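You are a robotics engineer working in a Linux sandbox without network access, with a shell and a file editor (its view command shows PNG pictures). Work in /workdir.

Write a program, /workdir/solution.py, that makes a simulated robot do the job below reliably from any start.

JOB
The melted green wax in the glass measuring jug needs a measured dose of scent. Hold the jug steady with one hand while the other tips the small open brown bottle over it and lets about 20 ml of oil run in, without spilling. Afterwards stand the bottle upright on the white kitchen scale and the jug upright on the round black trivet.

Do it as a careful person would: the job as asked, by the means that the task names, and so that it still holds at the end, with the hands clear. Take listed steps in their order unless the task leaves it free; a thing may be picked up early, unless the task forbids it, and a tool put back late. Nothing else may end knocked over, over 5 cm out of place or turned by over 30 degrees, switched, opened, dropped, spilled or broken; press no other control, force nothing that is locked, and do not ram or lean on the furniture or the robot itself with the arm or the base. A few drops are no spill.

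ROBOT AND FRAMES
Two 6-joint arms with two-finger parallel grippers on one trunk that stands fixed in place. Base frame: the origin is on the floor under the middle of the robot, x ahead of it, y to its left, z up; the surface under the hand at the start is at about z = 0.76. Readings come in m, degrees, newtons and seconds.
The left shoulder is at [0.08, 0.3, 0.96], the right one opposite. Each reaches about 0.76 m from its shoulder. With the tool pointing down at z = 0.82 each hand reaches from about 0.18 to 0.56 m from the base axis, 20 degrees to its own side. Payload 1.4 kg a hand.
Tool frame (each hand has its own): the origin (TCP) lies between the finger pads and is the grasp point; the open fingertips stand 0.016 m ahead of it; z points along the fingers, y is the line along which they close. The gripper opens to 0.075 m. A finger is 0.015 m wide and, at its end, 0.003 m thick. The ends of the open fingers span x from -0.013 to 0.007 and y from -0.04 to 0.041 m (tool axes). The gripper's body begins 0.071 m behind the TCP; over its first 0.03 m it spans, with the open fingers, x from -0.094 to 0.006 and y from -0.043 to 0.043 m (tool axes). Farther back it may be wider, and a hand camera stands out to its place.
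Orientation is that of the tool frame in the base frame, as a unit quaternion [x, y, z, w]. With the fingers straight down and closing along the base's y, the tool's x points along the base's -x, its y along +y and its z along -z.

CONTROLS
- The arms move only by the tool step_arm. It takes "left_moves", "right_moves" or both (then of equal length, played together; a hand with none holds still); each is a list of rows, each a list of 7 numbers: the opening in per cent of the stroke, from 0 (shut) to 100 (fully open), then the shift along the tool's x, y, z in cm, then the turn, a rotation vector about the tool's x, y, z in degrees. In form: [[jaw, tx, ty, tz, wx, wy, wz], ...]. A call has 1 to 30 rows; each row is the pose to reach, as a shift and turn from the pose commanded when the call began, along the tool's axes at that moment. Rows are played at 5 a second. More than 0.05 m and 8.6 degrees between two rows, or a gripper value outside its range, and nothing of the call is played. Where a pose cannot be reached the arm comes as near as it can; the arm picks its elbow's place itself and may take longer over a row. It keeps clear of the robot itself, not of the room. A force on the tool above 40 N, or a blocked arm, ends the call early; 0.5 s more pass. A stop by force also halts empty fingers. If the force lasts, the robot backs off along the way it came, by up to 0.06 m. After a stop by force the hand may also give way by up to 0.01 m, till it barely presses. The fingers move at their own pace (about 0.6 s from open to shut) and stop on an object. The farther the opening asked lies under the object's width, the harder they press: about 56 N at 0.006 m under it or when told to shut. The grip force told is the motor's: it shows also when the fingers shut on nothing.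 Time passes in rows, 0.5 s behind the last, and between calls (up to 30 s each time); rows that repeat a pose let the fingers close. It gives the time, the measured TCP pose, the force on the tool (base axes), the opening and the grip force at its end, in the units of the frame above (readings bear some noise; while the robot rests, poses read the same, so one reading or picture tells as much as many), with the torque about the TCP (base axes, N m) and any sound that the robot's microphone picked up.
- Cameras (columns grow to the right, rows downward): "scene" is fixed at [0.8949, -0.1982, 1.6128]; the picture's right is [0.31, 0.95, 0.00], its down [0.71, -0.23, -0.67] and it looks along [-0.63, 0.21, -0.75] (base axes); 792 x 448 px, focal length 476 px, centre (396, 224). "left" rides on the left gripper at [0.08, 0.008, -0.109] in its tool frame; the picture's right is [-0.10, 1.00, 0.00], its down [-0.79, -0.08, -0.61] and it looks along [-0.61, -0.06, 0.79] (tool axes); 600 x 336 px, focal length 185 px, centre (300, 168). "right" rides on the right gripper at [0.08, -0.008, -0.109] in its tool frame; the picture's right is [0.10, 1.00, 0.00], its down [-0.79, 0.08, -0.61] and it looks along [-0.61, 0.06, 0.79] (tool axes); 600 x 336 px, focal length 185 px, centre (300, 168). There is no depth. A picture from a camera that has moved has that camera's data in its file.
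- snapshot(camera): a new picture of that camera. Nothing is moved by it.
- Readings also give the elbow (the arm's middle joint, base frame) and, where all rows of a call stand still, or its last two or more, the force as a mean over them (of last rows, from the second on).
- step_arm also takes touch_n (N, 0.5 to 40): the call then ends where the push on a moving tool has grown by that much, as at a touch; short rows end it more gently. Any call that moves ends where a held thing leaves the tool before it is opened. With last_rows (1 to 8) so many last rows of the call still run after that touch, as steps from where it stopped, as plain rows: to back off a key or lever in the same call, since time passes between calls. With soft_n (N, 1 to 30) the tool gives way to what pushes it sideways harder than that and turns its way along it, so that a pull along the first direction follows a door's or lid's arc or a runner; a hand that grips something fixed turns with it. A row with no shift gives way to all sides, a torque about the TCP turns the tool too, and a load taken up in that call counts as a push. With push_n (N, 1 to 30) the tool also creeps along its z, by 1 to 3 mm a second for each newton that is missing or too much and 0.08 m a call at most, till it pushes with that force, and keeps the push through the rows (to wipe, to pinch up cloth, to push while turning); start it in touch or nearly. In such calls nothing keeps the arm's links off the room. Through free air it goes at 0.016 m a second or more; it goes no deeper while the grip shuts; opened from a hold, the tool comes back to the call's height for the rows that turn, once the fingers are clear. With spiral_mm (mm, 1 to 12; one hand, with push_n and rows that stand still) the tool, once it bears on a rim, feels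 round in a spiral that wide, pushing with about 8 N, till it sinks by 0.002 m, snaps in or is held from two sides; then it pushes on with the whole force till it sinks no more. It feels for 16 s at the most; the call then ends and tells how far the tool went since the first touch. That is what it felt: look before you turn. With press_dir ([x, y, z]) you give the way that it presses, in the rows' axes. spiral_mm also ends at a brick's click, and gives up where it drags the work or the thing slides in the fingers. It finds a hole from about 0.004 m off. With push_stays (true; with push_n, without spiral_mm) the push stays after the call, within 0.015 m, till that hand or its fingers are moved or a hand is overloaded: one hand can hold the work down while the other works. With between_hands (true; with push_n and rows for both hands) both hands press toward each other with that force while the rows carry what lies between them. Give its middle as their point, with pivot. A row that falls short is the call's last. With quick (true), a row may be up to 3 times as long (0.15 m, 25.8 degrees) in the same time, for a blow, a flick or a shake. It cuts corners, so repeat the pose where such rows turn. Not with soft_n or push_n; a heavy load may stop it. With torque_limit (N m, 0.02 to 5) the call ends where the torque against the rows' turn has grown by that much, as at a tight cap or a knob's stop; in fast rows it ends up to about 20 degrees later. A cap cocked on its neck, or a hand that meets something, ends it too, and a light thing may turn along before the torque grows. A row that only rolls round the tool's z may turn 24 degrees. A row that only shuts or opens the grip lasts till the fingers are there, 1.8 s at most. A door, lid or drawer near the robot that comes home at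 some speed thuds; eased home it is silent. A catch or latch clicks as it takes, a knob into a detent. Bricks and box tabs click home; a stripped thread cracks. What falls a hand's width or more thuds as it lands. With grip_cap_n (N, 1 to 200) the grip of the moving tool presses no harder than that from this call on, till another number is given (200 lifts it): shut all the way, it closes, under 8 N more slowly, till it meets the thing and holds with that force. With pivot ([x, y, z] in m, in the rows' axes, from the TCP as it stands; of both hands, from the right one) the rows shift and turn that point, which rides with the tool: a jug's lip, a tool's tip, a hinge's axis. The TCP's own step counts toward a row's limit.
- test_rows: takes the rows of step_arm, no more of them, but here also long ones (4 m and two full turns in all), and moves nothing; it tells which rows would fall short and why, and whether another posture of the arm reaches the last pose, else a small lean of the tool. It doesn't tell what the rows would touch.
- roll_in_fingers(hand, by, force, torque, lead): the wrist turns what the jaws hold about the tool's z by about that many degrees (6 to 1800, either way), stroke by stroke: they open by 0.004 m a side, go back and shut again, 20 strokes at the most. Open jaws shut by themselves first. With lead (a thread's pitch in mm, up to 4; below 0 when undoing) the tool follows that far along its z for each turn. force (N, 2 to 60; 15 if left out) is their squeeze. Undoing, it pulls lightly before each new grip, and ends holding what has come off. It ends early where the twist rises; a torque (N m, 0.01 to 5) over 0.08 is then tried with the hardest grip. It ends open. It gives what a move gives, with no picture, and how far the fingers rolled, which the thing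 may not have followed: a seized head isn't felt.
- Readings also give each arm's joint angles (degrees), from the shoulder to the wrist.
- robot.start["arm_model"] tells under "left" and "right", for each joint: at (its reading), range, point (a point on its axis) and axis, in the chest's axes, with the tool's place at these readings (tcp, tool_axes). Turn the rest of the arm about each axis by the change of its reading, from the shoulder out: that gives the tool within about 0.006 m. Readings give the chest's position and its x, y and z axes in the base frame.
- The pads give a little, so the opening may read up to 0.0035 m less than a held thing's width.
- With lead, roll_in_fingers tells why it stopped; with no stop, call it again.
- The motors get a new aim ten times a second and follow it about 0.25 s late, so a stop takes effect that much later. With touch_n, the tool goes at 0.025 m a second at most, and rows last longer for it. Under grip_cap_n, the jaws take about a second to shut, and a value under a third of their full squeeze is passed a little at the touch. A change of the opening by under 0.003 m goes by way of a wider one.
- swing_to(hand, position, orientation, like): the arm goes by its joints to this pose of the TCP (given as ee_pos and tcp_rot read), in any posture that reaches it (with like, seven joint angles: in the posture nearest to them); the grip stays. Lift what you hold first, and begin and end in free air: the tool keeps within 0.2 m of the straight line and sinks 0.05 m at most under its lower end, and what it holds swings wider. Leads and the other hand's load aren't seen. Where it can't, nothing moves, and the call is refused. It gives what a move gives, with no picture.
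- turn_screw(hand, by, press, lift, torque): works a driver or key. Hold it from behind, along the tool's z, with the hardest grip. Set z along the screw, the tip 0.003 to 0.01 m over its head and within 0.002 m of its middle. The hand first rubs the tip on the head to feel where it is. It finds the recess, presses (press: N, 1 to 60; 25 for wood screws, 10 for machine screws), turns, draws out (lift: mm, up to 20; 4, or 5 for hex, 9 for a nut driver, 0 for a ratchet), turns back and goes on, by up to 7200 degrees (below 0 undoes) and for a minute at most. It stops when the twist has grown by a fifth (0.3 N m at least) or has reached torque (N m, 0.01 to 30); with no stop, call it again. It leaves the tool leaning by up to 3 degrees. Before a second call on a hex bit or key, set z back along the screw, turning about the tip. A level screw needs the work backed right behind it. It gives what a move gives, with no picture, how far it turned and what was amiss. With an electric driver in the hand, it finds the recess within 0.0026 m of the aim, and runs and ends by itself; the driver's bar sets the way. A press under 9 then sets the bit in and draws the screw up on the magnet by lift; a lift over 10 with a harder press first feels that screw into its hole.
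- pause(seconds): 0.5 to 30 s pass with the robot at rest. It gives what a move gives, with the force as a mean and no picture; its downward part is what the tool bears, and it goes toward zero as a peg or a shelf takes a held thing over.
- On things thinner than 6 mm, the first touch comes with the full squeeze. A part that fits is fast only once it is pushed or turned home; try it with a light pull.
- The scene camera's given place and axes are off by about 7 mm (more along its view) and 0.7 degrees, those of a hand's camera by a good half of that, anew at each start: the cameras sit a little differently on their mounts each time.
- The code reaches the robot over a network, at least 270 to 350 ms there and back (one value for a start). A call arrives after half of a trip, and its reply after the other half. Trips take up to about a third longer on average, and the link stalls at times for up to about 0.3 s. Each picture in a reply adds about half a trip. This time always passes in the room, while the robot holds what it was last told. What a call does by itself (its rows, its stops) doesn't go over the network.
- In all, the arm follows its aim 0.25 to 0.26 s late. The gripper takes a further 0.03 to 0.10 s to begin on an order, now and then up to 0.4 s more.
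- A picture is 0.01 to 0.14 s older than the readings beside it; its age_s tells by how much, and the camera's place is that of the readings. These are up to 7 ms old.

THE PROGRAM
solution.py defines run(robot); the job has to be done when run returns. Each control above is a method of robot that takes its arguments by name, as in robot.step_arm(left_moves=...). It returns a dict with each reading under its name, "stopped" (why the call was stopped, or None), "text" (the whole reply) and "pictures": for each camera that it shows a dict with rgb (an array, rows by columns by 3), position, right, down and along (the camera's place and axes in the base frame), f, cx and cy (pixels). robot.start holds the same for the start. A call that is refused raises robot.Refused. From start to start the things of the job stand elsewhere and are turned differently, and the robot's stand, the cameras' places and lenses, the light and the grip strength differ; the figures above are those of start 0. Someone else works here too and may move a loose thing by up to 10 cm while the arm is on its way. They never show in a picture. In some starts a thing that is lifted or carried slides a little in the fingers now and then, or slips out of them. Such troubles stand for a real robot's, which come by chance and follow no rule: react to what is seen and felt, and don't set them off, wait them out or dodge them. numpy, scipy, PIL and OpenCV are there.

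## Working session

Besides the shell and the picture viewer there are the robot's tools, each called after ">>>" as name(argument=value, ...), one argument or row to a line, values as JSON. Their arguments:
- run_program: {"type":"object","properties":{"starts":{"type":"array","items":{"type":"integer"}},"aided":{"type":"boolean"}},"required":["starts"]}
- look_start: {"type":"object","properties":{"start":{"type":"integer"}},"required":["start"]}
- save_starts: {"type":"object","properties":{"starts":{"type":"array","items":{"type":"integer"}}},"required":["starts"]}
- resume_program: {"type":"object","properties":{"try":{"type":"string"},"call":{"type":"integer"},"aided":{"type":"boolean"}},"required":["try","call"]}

Start 0 reads:
time_s: 0.0
left_ee_pos: [0.398, 0.3009, 0.8861]
left_tcp_rot: [0.0, 1.0, -0.003, 0.003]
left_force: [-1.0, 0.7, 0.0]
left_wrist_torque: [0.02, -0.02, 0.0]
left_grip_width: 0.0751
left_grasp_force: 0.0
left_joint angles: [-0.3, 26.6, 0.0, 93.2, 59.9, 89.6, -0.3]
left_elbow: [0.199, 0.302, 1.1977]
right_ee_pos: [0.3937, -0.3027, 0.8847]
right_tcp_rot: [0.0, 1.0, -0.003, -0.007]
right_force: [-0.1, 0.3, -0.2]
right_wrist_torque: [0.01, 0.02, 0.02]
right_grip_width: 0.0751
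right_grasp_force: 0.0
right_joint angles: [-0.3, 26.9, 0.0, 93.3, 60.7, 90.3, -0.3]
right_elbow: [0.1999, -0.299, 1.1966]
chest position: [-0.0001, 0.0001, 0.96]
chest axes: [[1.0, 0.0, 0.0], [0.0, 1.0, 0.0], [0.0, 0.0, 1.0]]
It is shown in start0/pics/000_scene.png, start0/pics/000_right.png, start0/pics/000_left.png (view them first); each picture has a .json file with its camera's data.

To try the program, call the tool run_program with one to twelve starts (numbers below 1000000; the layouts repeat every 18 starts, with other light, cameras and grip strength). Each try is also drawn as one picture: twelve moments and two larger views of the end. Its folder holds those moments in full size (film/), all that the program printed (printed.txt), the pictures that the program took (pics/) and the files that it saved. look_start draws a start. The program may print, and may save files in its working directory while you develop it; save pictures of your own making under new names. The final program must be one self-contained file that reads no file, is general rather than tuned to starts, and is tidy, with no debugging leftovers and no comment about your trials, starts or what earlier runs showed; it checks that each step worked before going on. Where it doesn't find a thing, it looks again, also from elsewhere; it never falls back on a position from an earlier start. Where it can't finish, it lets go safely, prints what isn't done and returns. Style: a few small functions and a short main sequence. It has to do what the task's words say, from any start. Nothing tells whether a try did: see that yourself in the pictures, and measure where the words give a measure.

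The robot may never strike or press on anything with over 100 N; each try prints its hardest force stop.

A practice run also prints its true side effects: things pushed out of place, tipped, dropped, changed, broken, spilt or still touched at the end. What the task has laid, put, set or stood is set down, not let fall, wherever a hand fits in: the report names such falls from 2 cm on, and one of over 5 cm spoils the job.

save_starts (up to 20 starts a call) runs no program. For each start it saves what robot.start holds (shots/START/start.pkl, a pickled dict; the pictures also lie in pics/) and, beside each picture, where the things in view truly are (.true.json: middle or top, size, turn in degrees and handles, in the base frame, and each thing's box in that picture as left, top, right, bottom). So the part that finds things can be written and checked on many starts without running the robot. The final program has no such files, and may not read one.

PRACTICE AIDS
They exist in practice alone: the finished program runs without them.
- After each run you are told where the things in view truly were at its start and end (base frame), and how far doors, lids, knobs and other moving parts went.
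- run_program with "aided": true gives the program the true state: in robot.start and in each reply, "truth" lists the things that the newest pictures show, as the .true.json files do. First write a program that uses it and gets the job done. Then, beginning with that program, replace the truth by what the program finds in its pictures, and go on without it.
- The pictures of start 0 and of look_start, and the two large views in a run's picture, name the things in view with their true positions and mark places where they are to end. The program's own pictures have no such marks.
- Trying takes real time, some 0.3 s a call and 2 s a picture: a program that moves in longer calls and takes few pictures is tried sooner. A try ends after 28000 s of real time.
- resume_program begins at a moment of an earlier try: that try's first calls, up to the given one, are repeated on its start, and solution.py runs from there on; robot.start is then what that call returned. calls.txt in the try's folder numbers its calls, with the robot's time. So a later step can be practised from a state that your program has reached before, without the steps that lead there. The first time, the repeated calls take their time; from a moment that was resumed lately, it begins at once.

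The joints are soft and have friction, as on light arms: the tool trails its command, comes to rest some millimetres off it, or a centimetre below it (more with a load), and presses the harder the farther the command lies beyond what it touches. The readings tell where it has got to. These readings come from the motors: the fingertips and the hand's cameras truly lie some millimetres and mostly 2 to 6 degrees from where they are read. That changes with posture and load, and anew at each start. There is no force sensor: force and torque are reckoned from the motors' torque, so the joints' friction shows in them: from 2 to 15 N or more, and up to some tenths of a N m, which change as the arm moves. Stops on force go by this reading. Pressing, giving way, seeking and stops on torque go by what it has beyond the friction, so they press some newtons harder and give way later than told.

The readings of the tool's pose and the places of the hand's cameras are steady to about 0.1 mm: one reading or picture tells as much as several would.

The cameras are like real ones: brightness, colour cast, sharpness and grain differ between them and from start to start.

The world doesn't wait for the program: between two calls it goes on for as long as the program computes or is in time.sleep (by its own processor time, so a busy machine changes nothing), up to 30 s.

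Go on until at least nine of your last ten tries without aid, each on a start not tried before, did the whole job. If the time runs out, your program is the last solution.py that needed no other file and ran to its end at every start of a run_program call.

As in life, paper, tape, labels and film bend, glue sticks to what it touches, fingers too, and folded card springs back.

```bash
cd /workdir; ls -laR . | head -50; cat start0/pics/*.json; nproc; free -g; python3 -c "import cv2, scipy, numpy; print(cv2.__version__, scipy.__version__, numpy.__version__)"
```

```text
.:
total 16
drwxr-xr-x  4 agent agent 4096 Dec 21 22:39 .
drwxr-xr-x 22 root  root  4096 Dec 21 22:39 ..
drwxr-xr-x  2 agent agent 4096 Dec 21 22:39 pics
drwxr-xr-x  3 agent agent 4096 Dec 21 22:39 start0

./pics:
total 8
drwxr-xr-x 2 agent agent 4096 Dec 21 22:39 .
drwxr-xr-x 4 agent agent 4096 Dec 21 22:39 ..

./start0:
total 12
drwxr-xr-x 3 agent agent 4096 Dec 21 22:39 .
drwxr-xr-x 4 agent agent 4096 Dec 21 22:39 ..
drwxr-xr-x 2 agent agent 4096 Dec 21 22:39 pics

./start0/pics:
total 1112
drwxr-xr-x 2 agent agent   4096 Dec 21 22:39 .
drwxr-xr-x 3 agent agent   4096 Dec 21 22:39 ..
-rw-r--r-- 1 agent agent    199 Jan  1  1970 000_left.json
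-rw-r--r-- 1 agent agent 297682 Jan  1  1970 000_left.png
-rw-r--r-- 1 agent agent    200 Jan  1  1970 000_right.json
-rw-r--r-- 1 agent agent 266269 Jan  1  1970 000_right.png
-rw-r--r-- 1 agent agent    196 Jan  1  1970 000_scene.json
-rw-r--r-- 1 agent agent 547280 Jan  1  1970 000_scene.png
{"position": [0.3154, 0.3088, 0.9944], "right": [0.098, 0.9952, -0.0055], "down": [0.7843, -0.0738, 0.6161], "along": [0.6126, -0.0647, -0.7877], "f": 185.3, "cx": 300.0, "cy": 168.0, "age_s": 0.046}{"position": [0.3164, -0.3113, 0.9956], "right": [-0.0972, 0.9952, -0.0034], "down": [0.7965, 0.0798, 0.5995], "along": [0.5969, 0.0556, -0.8004], "f": 185.3, "cx": 300.0, "cy": 168.0, "age_s": 0.022}{"position": [0.8949, -0.1982, 1.6128], "right": [0.3125, 0.9499, 0.0], "down": [0.709, -0.2333, -0.6655], "along": [-0.6322, 0.208, -0.7464], "f": 476.0, "cx": 396.0, "cy": 224.0, "age_s": 0.124}2
               total        used        free      shared  buff/cache   available
Mem:               3           0           3           0           0           3
Swap:              0           0           0
4.12.0 1.16.1 2.3.5
```

View /workdir/start0/pics/000_scene.png

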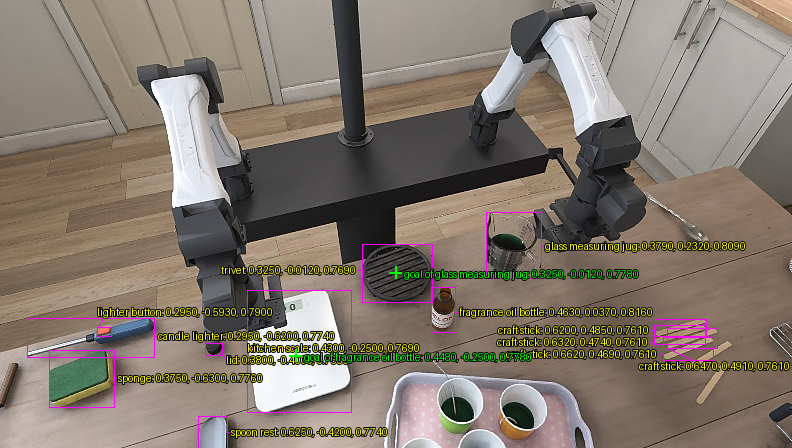

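View /workdir/start0/pics/000_right.png

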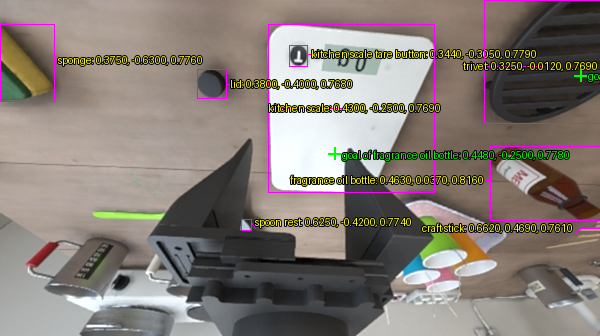

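View /workdir/start0/pics/000_left.png

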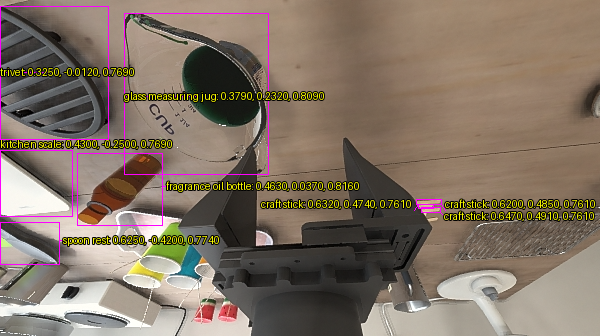

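>>> save_starts(
  starts=[0,1,2,3,4,5,6,7,8,9,10,11,12,13,14,15,16,17],
)

```text
shots/0: start.pkl, pics/000_scene.true.json, pics/000_right.true.json, pics/000_left.true.json
shots/1: start.pkl, pics/000_scene.true.json, pics/000_right.true.json, pics/000_left.true.json
shots/2: start.pkl, pics/000_scene.true.json, pics/000_right.true.json, pics/000_left.true.json
shots/3: start.pkl, pics/000_scene.true.json, pics/000_right.true.json, pics/000_left.true.json
shots/4: start.pkl, pics/000_scene.true.json, pics/000_right.true.json, pics/000_left.true.json
shots/5: start.pkl, pics/000_scene.true.json, pics/000_right.true.json, pics/000_left.true.json
shots/6: start.pkl, pics/000_scene.true.json, pics/000_right.true.json, pics/000_left.true.json
shots/7: start.pkl, pics/000_scene.true.json, pics/000_right.true.json, pics/000_left.true.json
shots/8: start.pkl, pics/000_scene.true.json, pics/000_right.true.json, pics/000_left.true.json
shots/9: start.pkl, pics/000_scene.true.json, pics/000_right.true.json, pics/000_left.true.json
shots/10: start.pkl, pics/000_scene.true.json, pics/000_right.true.json, pics/000_left.true.json
shots/11: start.pkl, pics/000_scene.true.json, pics/000_right.true.json, pics/000_left.true.json
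shots/12: start.pkl, pics/000_scene.true.json, pics/000_right.true.json, pics/000_left.true.json
shots/13: start.pkl, pics/000_scene.true.json, pics/000_right.true.json, pics/000_left.true.json
shots/14: start.pkl, pics/000_scene.true.json, pics/000_right.true.json, pics/000_left.true.json
shots/15: start.pkl, pics/000_scene.true.json, pics/000_right.true.json, pics/000_left.true.json
shots/16: start.pkl, pics/000_scene.true.json, pics/000_right.true.json, pics/000_left.true.json
shots/17: start.pkl, pics/000_scene.true.json, pics/000_right.true.json, pics/000_left.true.json
```

```bash
cd /workdir; ls -R shots/0; cat shots/0/pics/000_scene.true.json; echo; python3 -c "
import pickle, pprint
s=pickle.load(open('shots/0/start.pkl','rb'))
for k,v in s.items():
    if k=='pictures':
        for c,p in v.items():
            print(c,{a:(b if a!='rgb' else b.shape) for a,b in p.items()})
    else:
        print(k); pprint.pprint(v)
"
```

```text
shots/0:
pics
start.pkl

shots/0/pics:
000_left.json
000_left.png
000_left.true.json
000_right.json
000_right.png
000_right.true.json
000_scene.json
000_scene.png
000_scene.true.json
{"time_s": 0.0, "things": [{"name": "glass measuring jug", "centre": [0.379, 0.232, 0.809], "size": [0.145, 0.104, 0.099], "yaw": -166.0, "tilt": 0, "foot_top_z": [0.76, 0.859], "box": [486, 212, 541, 278]}, {"name": "fragrance oil bottle", "centre": [0.463, 0.037, 0.816], "size": [0.042, 0.042, 0.113], "yaw": 53.0, "tilt": 0, "foot_top_z": [0.76, 0.873], "box": [431, 287, 455, 332]}, {"name": "kitchen scale pan", "top": [0.448, -0.25, 0.778], "size": [0.146, 0.14], "yaw": -90.0}, {"name": "trivet", "top": [0.325, -0.012, 0.778], "size": [0.102, 0.102], "yaw": 97.0}, {"name": "kitchen scale tare button", "centre": [0.344, -0.305, 0.779], "handles": [[0.344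, -0.305, 0.781]], "moves": "slides", "axis": [0.0, 0.0, -1.0], "now": -0.0, "shut_open": [0.0, 0.002]}, {"name": "kitchen scale", "centre": [0.43, -0.25, 0.769], "size": [0.17, 0.22, 0.018], "yaw": -90.0, "tilt": 0, "foot_top_z": [0.76, 0.778], "box": [247, 290, 351, 412]}, {"name": "lid", "centre": [0.38, -0.4, 0.768], "size": [0.027, 0.027, 0.016], "yaw": -90.0, "tilt": 0, "foot_top_z": [0.76, 0.776], "box": [205, 343, 222, 355]}, {"name": "spoon rest", "centre": [0.625, -0.42, 0.774], "size": [0.218, 0.095, 0.028], "yaw": -6.0, "tilt": 0, "foot_top_z": [0.76, 0.788], "box": [198, 416, 227, 448]}, {"name": "candle lighter", "centre": [0.295, -0.62, 0.774], "size": [0.22, 0.022, 0.028], "yaw": -90.0, "tilt": 0, "foot_top_z": [0.76, 0.788], "box": [27, 318, 154, 357]}, {"name": "craft stick", "centre": [0.62, 0.485, 0.761], "size": [0.113, 0.01, 0.002], "yaw": -92.0, "tilt": 0, "foot_top_z": [0.76, 0.762], "box": [655, 319, 706, 336]}, {"name": "craft stick", "centre": [0.632, 0.474, 0.761], "size": [0.113, 0.01, 0.002], "yaw": -91.0, "tilt": 0, "foot_top_z": [0.76, 0.762], "box": [654, 325, 705, 344]}, {"name": "trivet", "centre": [0.325, -0.012, 0.769], "size": [0.15, 0.15, 0.018], "yaw": 97.0, "tilt": 0, "foot_top_z": [0.76, 0.778], "box": [362, 244, 432, 302]}, {"name": "lighter button", "centre": [0.295, -0.593, 0.79], "moves": "slides", "axis": [0.0, 0.0, -1.0], "now": -0.0, "shut_open": [0.0, 0.004], "box": [97, 327, 111, 336]}, {"name": "craft stick", "centre": [0.662, 0.469, 0.761], "size": [0.113, 0.01, 0.002], "yaw": -88.0, "tilt": 0, "foot_top_z": [0.76, 0.762], "box": [663, 337, 713, 360]}, {"name": "craft stick", "centre": [0.647, 0.491, 0.761], "size": [0.113, 0.01, 0.002], "yaw": -90.0, "tilt": 0, "foot_top_z": [0.76, 0.762], "box": [667, 328, 717, 348]},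 {"name": "sponge", "centre": [0.375, -0.63, 0.776], "corners": [[0.411, -0.67, 0.763], [0.398, -0.581, 0.763], [0.339, -0.59, 0.777], [0.352, -0.679, 0.789]], "top_z": 0.792, "box": [49, 350, 114, 407]}]}
stopped
None
text
('time_s: 0.0\n'
 'left_ee_pos: [0.398, 0.3009, 0.8861]\n'
 'left_tcp_rot: [0.0, 1.0, -0.003, 0.003]\n'
 'left_force: [-1.0, 0.7, 0.0]\n'
 'left_wrist_torque: [0.02, -0.02, 0.0]\n'
 'left_grip_width: 0.0751\n'
 'left_grasp_force: 0.0\n'
 'left_joint angles: [-0.3, 26.6, 0.0, 93.2, 59.9, 89.6, -0.3]\n'
 'left_elbow: [0.199, 0.302, 1.1977]\n'
 'right_ee_pos: [0.3937, -0.3027, 0.8847]\n'
 'right_tcp_rot: [0.0, 1.0, -0.003, -0.007]\n'
 'right_force: [-0.1, 0.3, -0.2]\n'
 'right_wrist_torque: [0.01, 0.02, 0.02]\n'
 'right_grip_width: 0.0751\n'
 'right_grasp_force: 0.0\n'
 'right_joint angles: [-0.3, 26.9, 0.0, 93.3, 60.7, 90.3, -0.3]\n'
 'right_elbow: [0.1999, -0.299, 1.1966]\n'
 'chest position: [-0.0001, 0.0001, 0.96]\n'
 'chest axes: [[1.0, 0.0, 0.0], [0.0, 1.0, 0.0], [0.0, 0.0, 1.0]]')
time_s
0.0
left_ee_pos
[0.398, 0.3009, 0.8861]
left_tcp_rot
[0.0, 1.0, -0.003, 0.003]
left_force
[-1.0, 0.7, 0.0]
left_wrist_torque
[0.02, -0.02, 0.0]
left_grip_width
0.0751
left_grasp_force
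0.0
left_joint angles
[-0.3, 26.6, 0.0, 93.2, 59.9, 89.6, -0.3]
left_elbow
[0.199, 0.302, 1.1977]
right_ee_pos
[0.3937, -0.3027, 0.8847]
right_tcp_rot
[0.0, 1.0, -0.003, -0.007]
right_force
[-0.1, 0.3, -0.2]
right_wrist_torque
[0.01, 0.02, 0.02]
right_grip_width
0.0751
right_grasp_force
0.0
right_joint angles
[-0.3, 26.9, 0.0, 93.3, 60.7, 90.3, -0.3]
right_elbow
[0.1999, -0.299, 1.1966]
chest position
[-0.0001, 0.0001, 0.96]
chest axes
[[1.0, 0.0, 0.0], [0.0, 1.0, 0.0], [0.0, 0.0, 1.0]]
scene {'position': array([ 0.8949, -0.1982,  1.6128]), 'right': array([0.3125, 0.9499, 0.    ]), 'down': array([ 0.709 , -0.2333, -0.6655]), 'along': array([-0.6322,  0.208 , -0.7464]), 'f': 476.0, 'cx': 396.0, 'cy': 224.0, 'age_s': 0.124, 'rgb': (448, 792, 3)}
right {'position': array([ 0.3164, -0.3113,  0.9956]), 'right': array([-0.0972,  0.9952, -0.0034]), 'down': array([0.7965, 0.0798, 0.5995]), 'along': array([ 0.5969,  0.0556, -0.8004]), 'f': 185.3, 'cx': 300.0, 'cy': 168.0, 'age_s': 0.022, 'rgb': (336, 600, 3)}
left {'position': array([0.3154, 0.3088, 0.9944]), 'right': array([ 0.098 ,  0.9952, -0.0055]), 'down': array([ 0.7843, -0.0738,  0.6161]), 'along': array([ 0.6126, -0.0647, -0.7877]), 'f': 185.3, 'cx': 300.0, 'cy': 168.0, 'age_s': 0.046, 'rgb': (336, 600, 3)}
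arm_model
{'left': {'at': [-0.31, 26.61, 0.0, 93.17, 59.9, 89.62, -0.28],
          'axis': [[0.0, 0.0, -1.0],
                   [-0.0054, 1.0, 0.0],
                   [0.0, 0.0, 0.0],
                   [-0.0054, 1.0, 0.0],
                   [-0.0054, 1.0, 0.0],
                   [1.0, 0.0054, 0.0054],
                   [-0.0055, 0.0066, 1.0]],
          'point': [[0.06, 0.3, -0.0409],
                    [0.08, 0.3001, 0.0],
                    [0.08, 0.3001, 0.0],
                    [0.1983, 0.3007, 0.236],
                    [0.4407, 0.302, 0.1664],
                    [0.4806, 0.3023, 0.0926],
                    [0.4413, 0.3018, 0.0571]],
          'range': [[-148.0, 173.0],
                    [-88.0, 118.0],
                    [0.0, 0.0],
                    [2.0, 175.0],
                    [-88.0, 88.0],
                    [2.0, 178.0],
                    [-118.0, 118.0]],
          'slides': [False, False, False, False, False, False, False],
          'tcp': [0.398, 0.3009, -0.0741],
          'tool_axes': [[-1.0, -0.0005, -0.0055],
                        [-0.0004, 1.0, -0.0066],
                        [0.0055, -0.0066, -1.0]]},
 'right': {'at': [-0.25, 26.86, 0.0, 93.33, 60.66, 90.33, -0.3],
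           'axis': [[0.0, 0.0, 1.0],
                    [0.0044, 1.0, 0.0],
                    [0.0, 0.0, 0.0],
                    [0.0044, 1.0, 0.0],
                    [0.0044, 1.0, 0.0],
                    [-0.9999, 0.0044, 0.0147],
                    [-0.0148, -0.0056, -0.9999]],
           'point': [[0.06, -0.3, -0.0409],
                     [0.08, -0.3001, 0.0],
                     [0.08, -0.3001, 0.0],
                     [0.1993, -0.3006, 0.2355],
                     [0.4412, -0.3016, 0.1642],
                     [0.4796, -0.3018, 0.0896],
                     [0.4396, -0.3019, 0.0549]],
           'range': [[-148.0, 173.0],
                     [-88.0, 118.0],
                     [0.0, 0.0],
                     [2.0, 175.0],
                     [-88.0, 88.0],
                     [2.0, 178.0],
                     [-118.0, 118.0]],
           'slides': [False, False, False, False, False, False, False],
           'tcp': [0.3937, -0.3026, -0.0754],
           'tool_axes': [[-0.9999, -0.0008, 0.0148],
                         [-0.0009, 1.0, -0.0056],
                         [-0.0148, -0.0056, -0.9999]]}}
```

```bash
cd /workdir; python3 -c "
import json,pickle
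for s in range(18):
    T={}
    for c in ['scene','left','right']:
        for t in json.load(open(f'shots/{s}/pics/000_{c}.true.json'))['things']:
            T.setdefault(t['name']+('_top' if 'top' in t else ''),t)
    st=pickle.load(open(f'shots/{s}/start.pkl','rb'))
    print(s, st['pictures']['scene']['position'], st['pictures']['scene']['f'], st['left_ee_pos'], st['right_ee_pos'], st['chest position'])
    for n in ['glass measuring jug','fragrance oil bottle','trivet','kitchen scale','kitchen scale pan_top','kitchen scale tare button','lid']:
        t=T.get(n)
        if t: print('   ',n,t.get('centre',t.get('top')),t.get('size'),t.get('yaw'),t.get('foot_top_z'), t.get('handles'))
        else: print('   ',n,None)
    print('   ',sorted(T))
"
python3 -c "
from PIL import Image
for k in range(3):
    W=Image.new('RGB',(792*2,448*3))
    for i in range(6):
        W.paste(Image.open(f'/workdir/shots/{k*6+i}/pics/000_scene.png'),((i%2)*792,(i//2)*448))
    W.save(f'/tmp/m{k}.png')
"
```

```text
0 [ 0.8949 -0.1982  1.6128] 476.0 [0.398, 0.3009, 0.8861] [0.3937, -0.3027, 0.8847] [-0.0001, 0.0001, 0.96]
    glass measuring jug [0.379, 0.232, 0.809] [0.145, 0.104, 0.099] -166.0 [0.76, 0.859] None
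    fragrance oil bottle [0.463, 0.037, 0.816] [0.042, 0.042, 0.113] 53.0 [0.76, 0.873] None
    trivet [0.325, -0.012, 0.769] [0.15, 0.15, 0.018] 97.0 [0.76, 0.778] None
    kitchen scale [0.43, -0.25, 0.769] [0.17, 0.22, 0.018] -90.0 [0.76, 0.778] None
    kitchen scale pan_top [0.448, -0.25, 0.778] [0.146, 0.14] -90.0 None None
    kitchen scale tare button [0.344, -0.305, 0.779] None None None [[0.344, -0.305, 0.781]]
    lid [0.38, -0.4, 0.768] [0.027, 0.027, 0.016] -90.0 [0.76, 0.776] None
    ['candle lighter', 'craft stick', 'fragrance oil bottle', 'glass measuring jug', 'kitchen scale', 'kitchen scale pan_top', 'kitchen scale tare button', 'lid', 'lighter button', 'sponge', 'spoon rest', 'trivet', 'trivet_top']
1 [1.0064 0.4448 1.4396] 615.4 [0.3982, 0.2973, 0.8858] [0.3979, -0.2999, 0.8846] [0.0001, -0.0001, 0.9599]
    glass measuring jug [0.413, 0.156, 0.809] [0.145, 0.104, 0.099] -84.0 [0.76, 0.859] None
    fragrance oil bottle [0.462, -0.169, 0.816] [0.042, 0.042, 0.113] 118.0 [0.76, 0.873] None
    trivet [0.445, -0.03, 0.769] [0.15, 0.15, 0.018] -90.0 [0.76, 0.778] None
    kitchen scale [0.53, -0.3, 0.769] [0.17, 0.22, 0.018] -90.0 [0.76, 0.778] None
    kitchen scale pan_top [0.548, -0.3, 0.778] [0.146, 0.14] -90.0 None None
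    kitchen scale tare button [0.444, -0.355, 0.779] None None None [[0.444, -0.355, 0.781]]
    lid [0.48, -0.45, 0.768] [0.027, 0.027, 0.016] -90.0 [0.76, 0.776] None
    ['candle lighter', 'candle wick', 'craft stick', 'fragrance oil bottle', 'glass measuring jug', 'kitchen scale', 'kitchen scale pan_top', 'kitchen scale tare button', 'lid', 'lighter button', 'spoon', 'spoon rest', 'trivet', 'trivet_top']
2 [ 0.8814 -0.2913  1.6768] 452.7 [0.3969, 0.2996, 0.8843] [0.3941, -0.2999, 0.8843] [0.0001, 0.0001, 0.96]
    glass measuring jug [0.431, 0.219, 0.809] [0.145, 0.104, 0.099] -54.0 [0.76, 0.859] None
    fragrance oil bottle [0.538, -0.176, 0.816] [0.042, 0.042, 0.113] -159.0 [0.76, 0.873] None
    trivet [0.454, -0.027, 0.769] [0.15, 0.15, 0.018] -132.0 [0.76, 0.778] None
    kitchen scale [0.48, -0.3, 0.769] [0.17, 0.22, 0.018] -90.0 [0.76, 0.778] None
    kitchen scale pan_top [0.498, -0.3, 0.778] [0.146, 0.14] -90.0 None None
    kitchen scale tare button [0.394, -0.355, 0.779] None None None [[0.394, -0.355, 0.781]]
    lid [0.43, -0.45, 0.768] [0.027, 0.027, 0.016] -90.0 [0.76, 0.776] None
    ['candle lighter', 'craft stick', 'fragrance oil bottle', 'glass measuring jug', 'kitchen scale', 'kitchen scale pan_top', 'kitchen scale tare button', 'lid', 'lighter button', 'spoon', 'spoon rest', 'trivet', 'trivet_top']
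3 [0.9326 0.2661 1.6502] 615.4 [0.3991, 0.2985, 0.8848] [0.397, -0.2998, 0.8845] [-0.0001, 0.0, 0.9601]
    glass measuring jug [0.521, 0.201, 0.809] [0.145, 0.104, 0.099] 112.0 [0.76, 0.859] None
    fragrance oil bottle [0.5, -0.168, 0.816] [0.042, 0.042, 0.113] -151.0 [0.76, 0.873] None
    trivet [0.459, -0.015, 0.769] [0.15, 0.15, 0.018] -99.0 [0.76, 0.778] None
    kitchen scale [0.53, -0.3, 0.769] [0.17, 0.22, 0.018] -90.0 [0.76, 0.778] None
    kitchen scale pan_top [0.548, -0.3, 0.778] [0.146, 0.14] -90.0 None None
    kitchen scale tare button [0.444, -0.355, 0.779] None None None [[0.444, -0.355, 0.781]]
    lid [0.48, -0.45, 0.768] [0.027, 0.027, 0.016] -90.0 [0.76, 0.776] None
    ['candle lighter', 'candle wick', 'craft stick', 'fragrance oil bottle', 'glass measuring jug', 'kitchen scale', 'kitchen scale pan_top', 'kitchen scale tare button', 'lid', 'lighter button', 'spoon', 'spoon rest', 'trivet', 'trivet_top']
4 [0.9591 0.4656 1.9615] 615.4 [0.3944, 0.3029, 0.8905] [0.3972, -0.2979, 0.8841] [-0.0002, 0.0001, 0.9599]
    glass measuring jug [0.469, 0.221, 0.809] [0.145, 0.104, 0.099] -104.0 [0.76, 0.859] None
    fragrance oil bottle [0.539, -0.09, 0.816] [0.042, 0.042, 0.113] -85.0 [0.76, 0.873] None
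    trivet [0.395, -0.03, 0.769] [0.15, 0.15, 0.018] -90.0 [0.76, 0.778] None
    kitchen scale [0.48, -0.3, 0.769] [0.17, 0.22, 0.018] -90.0 [0.76, 0.778] None
    kitchen scale pan_top [0.498, -0.3, 0.778] [0.146, 0.14] -90.0 None None
    kitchen scale tare button [0.394, -0.355, 0.779] None None None [[0.394, -0.355, 0.781]]
    lid [0.43, -0.45, 0.768] [0.027, 0.027, 0.016] -90.0 [0.76, 0.776] None
    ['candle lighter', 'candle wick', 'craft stick', 'fragrance oil bottle', 'glass measuring jug', 'kitchen scale', 'kitchen scale pan_top', 'kitchen scale tare button', 'lid', 'lighter button', 'spoon', 'spoon rest', 'trivet', 'trivet_top']
5 [0.9302 0.8391 1.7539] 615.4 [0.3966, 0.3008, 0.8849] [0.3972, -0.3006, 0.8842] [0.0, 0.0, 0.9601]
    glass measuring jug [0.451, 0.332, 0.809] [0.145, 0.104, 0.099] -87.0 [0.76, 0.859] None
    fragrance oil bottle [0.472, 0.03, 0.816] [0.042, 0.042, 0.113] -163.0 [0.76, 0.873] None
    trivet [0.335, -0.059, 0.769] [0.15, 0.15, 0.018] 87.0 [0.76, 0.778] None
    kitchen scale [0.43, -0.25, 0.769] [0.17, 0.22, 0.018] -90.0 [0.76, 0.778] None
    kitchen scale pan_top [0.448, -0.25, 0.778] [0.146, 0.14] -90.0 None None
    kitchen scale tare button [0.344, -0.305, 0.779] None None None [[0.344, -0.305, 0.781]]
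    lid [0.38, -0.4, 0.768] [0.027, 0.027, 0.016] -90.0 [0.76, 0.776] None
    ['candle lighter', 'candle wick', 'craft stick', 'fragrance oil bottle', 'glass measuring jug', 'kitchen scale', 'kitchen scale pan_top', 'kitchen scale tare button', 'lid', 'sponge', 'spoon rest', 'trivet', 'trivet_top', 'wicked paper cup']
6 [0.9334 0.4399 1.54  ] 615.4 [0.3973, 0.3015, 0.8845] [0.3964, -0.2976, 0.8841] [-0.0001, -0.0, 0.96]
    glass measuring jug [0.532, 0.2, 0.809] [0.145, 0.104, 0.099] 91.0 [0.76, 0.859] None
    fragrance oil bottle [0.47, -0.158, 0.816] [0.042, 0.042, 0.113] -105.0 [0.76, 0.873] None
    trivet [0.463, -0.02, 0.769] [0.15, 0.15, 0.018] -85.0 [0.76, 0.778] None
    kitchen scale [0.53, -0.3, 0.769] [0.17, 0.22, 0.018] -90.0 [0.76, 0.778] None
    kitchen scale pan_top [0.548, -0.3, 0.778] [0.146, 0.14] -90.0 None None
    kitchen scale tare button [0.444, -0.355, 0.779] None None None [[0.444, -0.355, 0.781]]
    lid [0.48, -0.45, 0.768] [0.027, 0.027, 0.016] -90.0 [0.76, 0.776] None
    ['candle lighter', 'candle wick', 'craft stick', 'fragrance oil bottle', 'glass measuring jug', 'kitchen scale', 'kitchen scale pan_top', 'kitchen scale tare button', 'lid', 'lighter button', 'spoon', 'spoon rest', 'trivet', 'trivet_top']
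7 [ 0.8911 -0.087   1.7334] 615.4 [0.397, 0.3, 0.8849] [0.3994, -0.3006, 0.8846] [-0.0001, 0.0, 0.96]
    glass measuring jug [0.467, 0.265, 0.809] [0.145, 0.104, 0.099] -64.0 [0.76, 0.859] None
    fragrance oil bottle [0.452, -0.173, 0.816] [0.042, 0.042, 0.113] -77.0 [0.76, 0.873] None
    trivet [0.427, 0.007, 0.769] [0.15, 0.15, 0.018] 155.0 [0.76, 0.778] None
    kitchen scale [0.48, -0.3, 0.769] [0.17, 0.22, 0.018] -90.0 [0.76, 0.778] None
    kitchen scale pan_top [0.498, -0.3, 0.778] [0.146, 0.14] -90.0 None None
    kitchen scale tare button [0.394, -0.355, 0.779] None None None [[0.394, -0.355, 0.781]]
    lid [0.43, -0.45, 0.768] [0.027, 0.027, 0.016] -90.0 [0.76, 0.776] None
    ['candle lighter', 'craft stick', 'fragrance oil bottle', 'glass measuring jug', 'kitchen scale', 'kitchen scale pan_top', 'kitchen scale tare button', 'lid', 'lighter button', 'spoon', 'spoon rest', 'trivet', 'trivet_top']
8 [ 0.8601 -0.3466  1.6639] 435.5 [0.3963, 0.3029, 0.8857] [0.3939, -0.3002, 0.8842] [-0.0002, -0.0, 0.96]
    glass measuring jug [0.506, 0.228, 0.809] [0.145, 0.104, 0.099] 5.0 [0.76, 0.859] None
    fragrance oil bottle [0.565, -0.051, 0.816] [0.042, 0.042, 0.113] -102.0 [0.76, 0.873] None
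    trivet [0.426, -0.002, 0.769] [0.15, 0.15, 0.018] -14.0 [0.76, 0.778] None
    kitchen scale [0.53, -0.25, 0.769] [0.17, 0.22, 0.018] -90.0 [0.76, 0.778] None
    kitchen scale pan_top [0.548, -0.25, 0.778] [0.146, 0.14] -90.0 None None
    kitchen scale tare button [0.444, -0.305, 0.779] None None None [[0.444, -0.305, 0.781]]
    lid [0.48, -0.4, 0.768] [0.027, 0.027, 0.016] -90.0 [0.76, 0.776] None
    ['candle lighter', 'craft stick', 'fragrance oil bottle', 'glass measuring jug', 'kitchen scale', 'kitchen scale pan_top', 'kitchen scale tare button', 'lid', 'lighter button', 'sponge', 'spoon', 'spoon rest', 'trivet', 'trivet_top']
9 [ 0.9638 -0.2255  1.5412] 489.4 [0.3961, 0.3022, 0.8906] [0.3986, -0.3008, 0.8882] [-0.0, 0.0, 0.96]
    glass measuring jug [0.473, 0.207, 0.809] [0.145, 0.104, 0.099] -54.0 [0.76, 0.859] None
    fragrance oil bottle [0.528, 0.076, 0.816] [0.042, 0.042, 0.113] 5.0 [0.76, 0.873] None
    trivet [0.384, 0.005, 0.769] [0.15, 0.15, 0.018] 94.0 [0.76, 0.778] None
    kitchen scale [0.48, -0.2, 0.769] [0.17, 0.22, 0.018] -90.0 [0.76, 0.778] None
    kitchen scale pan_top [0.498, -0.2, 0.778] [0.146, 0.14] -90.0 None None
    kitchen scale tare button [0.394, -0.255, 0.779] None None None [[0.394, -0.255, 0.781]]
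    lid [0.43, -0.35, 0.768] [0.027, 0.027, 0.016] -90.0 [0.76, 0.776] None
    ['candle lighter', 'candle wick', 'craft stick', 'fragrance oil bottle', 'glass measuring jug', 'kitchen scale', 'kitchen scale pan_top', 'kitchen scale tare button', 'lid', 'lighter button', 'silicone spatula', 'sponge', 'spoon rest', 'trivet', 'trivet_top']
10 [1.0007 0.1894 1.5199] 615.4 [0.3982, 0.3011, 0.8849] [0.3947, -0.3016, 0.8846] [-0.0, 0.0, 0.96]
    glass measuring jug [0.411, 0.253, 0.809] [0.145, 0.104, 0.099] -142.0 [0.76, 0.859] None
    fragrance oil bottle [0.468, 0.027, 0.816] [0.042, 0.042, 0.113] 125.0 [0.76, 0.873] None
    trivet [0.345, 0.02, 0.769] [0.15, 0.15, 0.018] -90.0 [0.76, 0.778] None
    kitchen scale [0.43, -0.25, 0.769] [0.17, 0.22, 0.018] -90.0 [0.76, 0.778] None
    kitchen scale pan_top [0.448, -0.25, 0.778] [0.146, 0.14] -90.0 None None
    kitchen scale tare button [0.344, -0.305, 0.779] None None None [[0.344, -0.305, 0.781]]
    lid [0.38, -0.4, 0.768] [0.027, 0.027, 0.016] -90.0 [0.76, 0.776] None
    ['candle lighter', 'candle wick', 'craft stick', 'fragrance oil bottle', 'glass measuring jug', 'kitchen scale', 'kitchen scale pan_top', 'kitchen scale tare button', 'lid', 'lighter button', 'sponge', 'spoon rest', 'trivet', 'trivet_top']
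11 [0.9271 0.2154 1.6219] 615.4 [0.3993, 0.3009, 0.8846] [0.3942, -0.3028, 0.8844] [0.0001, 0.0001, 0.9598]
    glass measuring jug [0.453, 0.213, 0.809] [0.145, 0.104, 0.099] -81.0 [0.76, 0.859] None
    fragrance oil bottle [0.424, -0.11, 0.816] [0.042, 0.042, 0.113] -116.0 [0.76, 0.873] None
    trivet [0.461, 0.021, 0.769] [0.15, 0.15, 0.018] -6.0 [0.76, 0.778] None
    kitchen scale [0.48, -0.25, 0.769] [0.17, 0.22, 0.018] -90.0 [0.76, 0.778] None
    kitchen scale pan_top [0.498, -0.25, 0.778] [0.146, 0.14] -90.0 None None
    kitchen scale tare button [0.394, -0.305, 0.779] None None None [[0.394, -0.305, 0.781]]
    lid [0.43, -0.4, 0.768] [0.027, 0.027, 0.016] -90.0 [0.76, 0.776] None
    ['candle lighter', 'candle wick', 'craft stick', 'fragrance oil bottle', 'glass measuring jug', 'kitchen scale', 'kitchen scale pan_top', 'kitchen scale tare button', 'lid', 'lighter button', 'sponge', 'spoon', 'spoon rest', 'trivet', 'trivet_top']
12 [ 0.9827 -0.0877  1.7179] 582.6 [0.2965, 0.5711, 0.8879] [0.3976, -0.2995, 0.8846] [-0.0003, -0.0001, 0.9599]
    glass measuring jug [0.526, 0.315, 0.809] [0.145, 0.104, 0.099] -148.0 [0.76, 0.859] None
    fragrance oil bottle [0.537, 0.007, 0.816] [0.042, 0.042, 0.113] -148.0 [0.76, 0.873] None
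    trivet [0.375, -0.026, 0.769] [0.15, 0.15, 0.018] 77.0 [0.76, 0.778] None
    kitchen scale [0.48, -0.25, 0.769] [0.17, 0.22, 0.018] -90.0 [0.76, 0.778] None
    kitchen scale pan_top [0.498, -0.25, 0.778] [0.146, 0.14] -90.0 None None
    kitchen scale tare button [0.394, -0.305, 0.779] None None None [[0.394, -0.305, 0.781]]
    lid [0.43, -0.4, 0.768] [0.027, 0.027, 0.016] -90.0 [0.76, 0.776] None
    ['candle lighter', 'candle wick', 'craft stick', 'fragrance oil bottle', 'glass measuring jug', 'kitchen scale', 'kitchen scale pan_top', 'kitchen scale tare button', 'lid', 'lighter button', 'sponge', 'spoon', 'spoon rest', 'trivet', 'trivet_top']
13 [ 0.5907 -0.4583  1.6701] 448.3 [0.3994, 0.297, 0.8857] [0.399, -0.3031, 0.8848] [0.0001, -0.0001, 0.9599]
    glass measuring jug [0.494, 0.182, 0.809] [0.145, 0.104, 0.099] 175.0 [0.76, 0.859] None
    fragrance oil bottle [0.517, -0.036, 0.816] [0.042, 0.042, 0.113] -29.0 [0.76, 0.873] None
    trivet [0.379, 0.03, 0.769] [0.15, 0.15, 0.018] 6.0 [0.76, 0.778] None
    kitchen scale [0.48, -0.2, 0.769] [0.17, 0.22, 0.018] -90.0 [0.76, 0.778] None
    kitchen scale pan_top [0.498, -0.2, 0.778] [0.146, 0.14] -90.0 None None
    kitchen scale tare button [0.394, -0.255, 0.779] None None None [[0.394, -0.255, 0.781]]
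    lid [0.43, -0.35, 0.768] [0.027, 0.027, 0.016] -90.0 [0.76, 0.776] None
    ['candle lighter', 'candle wick', 'craft stick', 'fragrance oil bottle', 'glass measuring jug', 'kitchen scale', 'kitchen scale pan_top', 'kitchen scale tare button', 'lid', 'lighter button', 'silicone spatula', 'sponge', 'spoon rest', 'trivet', 'trivet_top']
14 [1.0528 0.2313 1.4745] 615.4 [0.3937, 0.2985, 0.8887] [0.3984, -0.2995, 0.8844] [0.0002, -0.0002, 0.96]
    glass measuring jug [0.433, 0.244, 0.809] [0.145, 0.104, 0.099] 174.0 [0.76, 0.859] None
    fragrance oil bottle [0.45, -0.123, 0.816] [0.042, 0.042, 0.113] -161.0 [0.76, 0.873] None
    trivet [0.457, 0.019, 0.769] [0.15, 0.15, 0.018] 150.0 [0.76, 0.778] None
    kitchen scale [0.48, -0.25, 0.769] [0.17, 0.22, 0.018] -90.0 [0.76, 0.778] None
    kitchen scale pan_top [0.498, -0.25, 0.778] [0.146, 0.14] -90.0 None None
    kitchen scale tare button [0.394, -0.305, 0.779] None None None [[0.394, -0.305, 0.781]]
    lid [0.43, -0.4, 0.768] [0.027, 0.027, 0.016] -90.0 [0.76, 0.776] None
    ['candle lighter', 'craft stick', 'fragrance oil bottle', 'glass measuring jug', 'kitchen scale', 'kitchen scale pan_top', 'kitchen scale tare button', 'lid', 'lighter button', 'sponge', 'spoon rest', 'trivet', 'trivet_top']
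15 [0.6637 0.8837 1.4895] 615.4 [0.284, 0.5755, 0.8907] [0.3989, -0.3006, 0.8843] [0.0001, -0.0, 0.96]
    glass measuring jug [0.483, 0.333, 0.809] [0.145, 0.104, 0.099] -132.0 [0.76, 0.859] None
    fragrance oil bottle [0.531, -0.067, 0.816] [0.042, 0.042, 0.113] 122.0 [0.76, 0.873] None
    trivet [0.383, 0.05, 0.769] [0.15, 0.15, 0.018] -177.0 [0.76, 0.778] None
    kitchen scale [0.48, -0.2, 0.769] [0.17, 0.22, 0.018] -90.0 [0.76, 0.778] None
    kitchen scale pan_top [0.498, -0.2, 0.778] [0.146, 0.14] -90.0 None None
    kitchen scale tare button [0.394, -0.255, 0.779] None None None [[0.394, -0.255, 0.781]]
    lid [0.43, -0.35, 0.768] [0.027, 0.027, 0.016] -90.0 [0.76, 0.776] None
    ['candle lighter', 'craft stick', 'fragrance oil bottle', 'glass measuring jug', 'kitchen scale', 'kitchen scale pan_top', 'kitchen scale tare button', 'lid', 'lighter button', 'silicone spatula', 'sponge', 'spoon', 'spoon rest', 'trivet', 'trivet_top']
16 [0.9765 0.0891 1.6126] 615.4 [0.3971, 0.3029, 0.8854] [0.3979, -0.3033, 0.8844] [0.0, 0.0, 0.96]
    glass measuring jug [0.428, 0.231, 0.809] [0.145, 0.104, 0.099] 129.0 [0.76, 0.859] None
    fragrance oil bottle [0.524, 0.013, 0.816] [0.042, 0.042, 0.113] 104.0 [0.76, 0.873] None
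    trivet [0.376, 0.025, 0.769] [0.15, 0.15, 0.018] 170.0 [0.76, 0.778] None
    kitchen scale [0.48, -0.25, 0.769] [0.17, 0.22, 0.018] -90.0 [0.76, 0.778] None
    kitchen scale pan_top [0.498, -0.25, 0.778] [0.146, 0.14] -90.0 None None
    kitchen scale tare button [0.394, -0.305, 0.779] None None None [[0.394, -0.305, 0.781]]
    lid [0.43, -0.4, 0.768] [0.027, 0.027, 0.016] -90.0 [0.76, 0.776] None
    ['candle lighter', 'candle wick', 'craft stick', 'fragrance oil bottle', 'glass measuring jug', 'kitchen scale', 'kitchen scale pan_top', 'kitchen scale tare button', 'lid', 'lighter button', 'silicone spatula', 'sponge', 'spoon', 'spoon rest', 'trivet', 'trivet_top']
17 [0.9504 0.0807 1.6908] 615.4 [0.397, 0.3029, 0.8852] [0.3936, -0.3012, 0.8846] [-0.0001, 0.0001, 0.96]
    glass measuring jug [0.451, 0.247, 0.809] [0.145, 0.104, 0.099] 138.0 [0.76, 0.859] None
    fragrance oil bottle [0.451, -0.112, 0.816] [0.042, 0.042, 0.113] -55.0 [0.76, 0.873] None
    trivet [0.519, 0.068, 0.769] [0.15, 0.15, 0.018] -94.0 [0.76, 0.778] None
    kitchen scale [0.53, -0.25, 0.769] [0.17, 0.22, 0.018] -90.0 [0.76, 0.778] None
    kitchen scale pan_top [0.548, -0.25, 0.778] [0.146, 0.14] -90.0 None None
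    kitchen scale tare button [0.444, -0.305, 0.779] None None None [[0.444, -0.305, 0.781]]
    lid [0.48, -0.4, 0.768] [0.027, 0.027, 0.016] -90.0 [0.76, 0.776] None
    ['candle lighter', 'craft stick', 'fragrance oil bottle', 'glass measuring jug', 'kitchen scale', 'kitchen scale pan_top', 'kitchen scale tare button', 'lid', 'lighter button', 'sponge', 'spoon', 'spoon rest', 'trivet', 'trivet_top']
```

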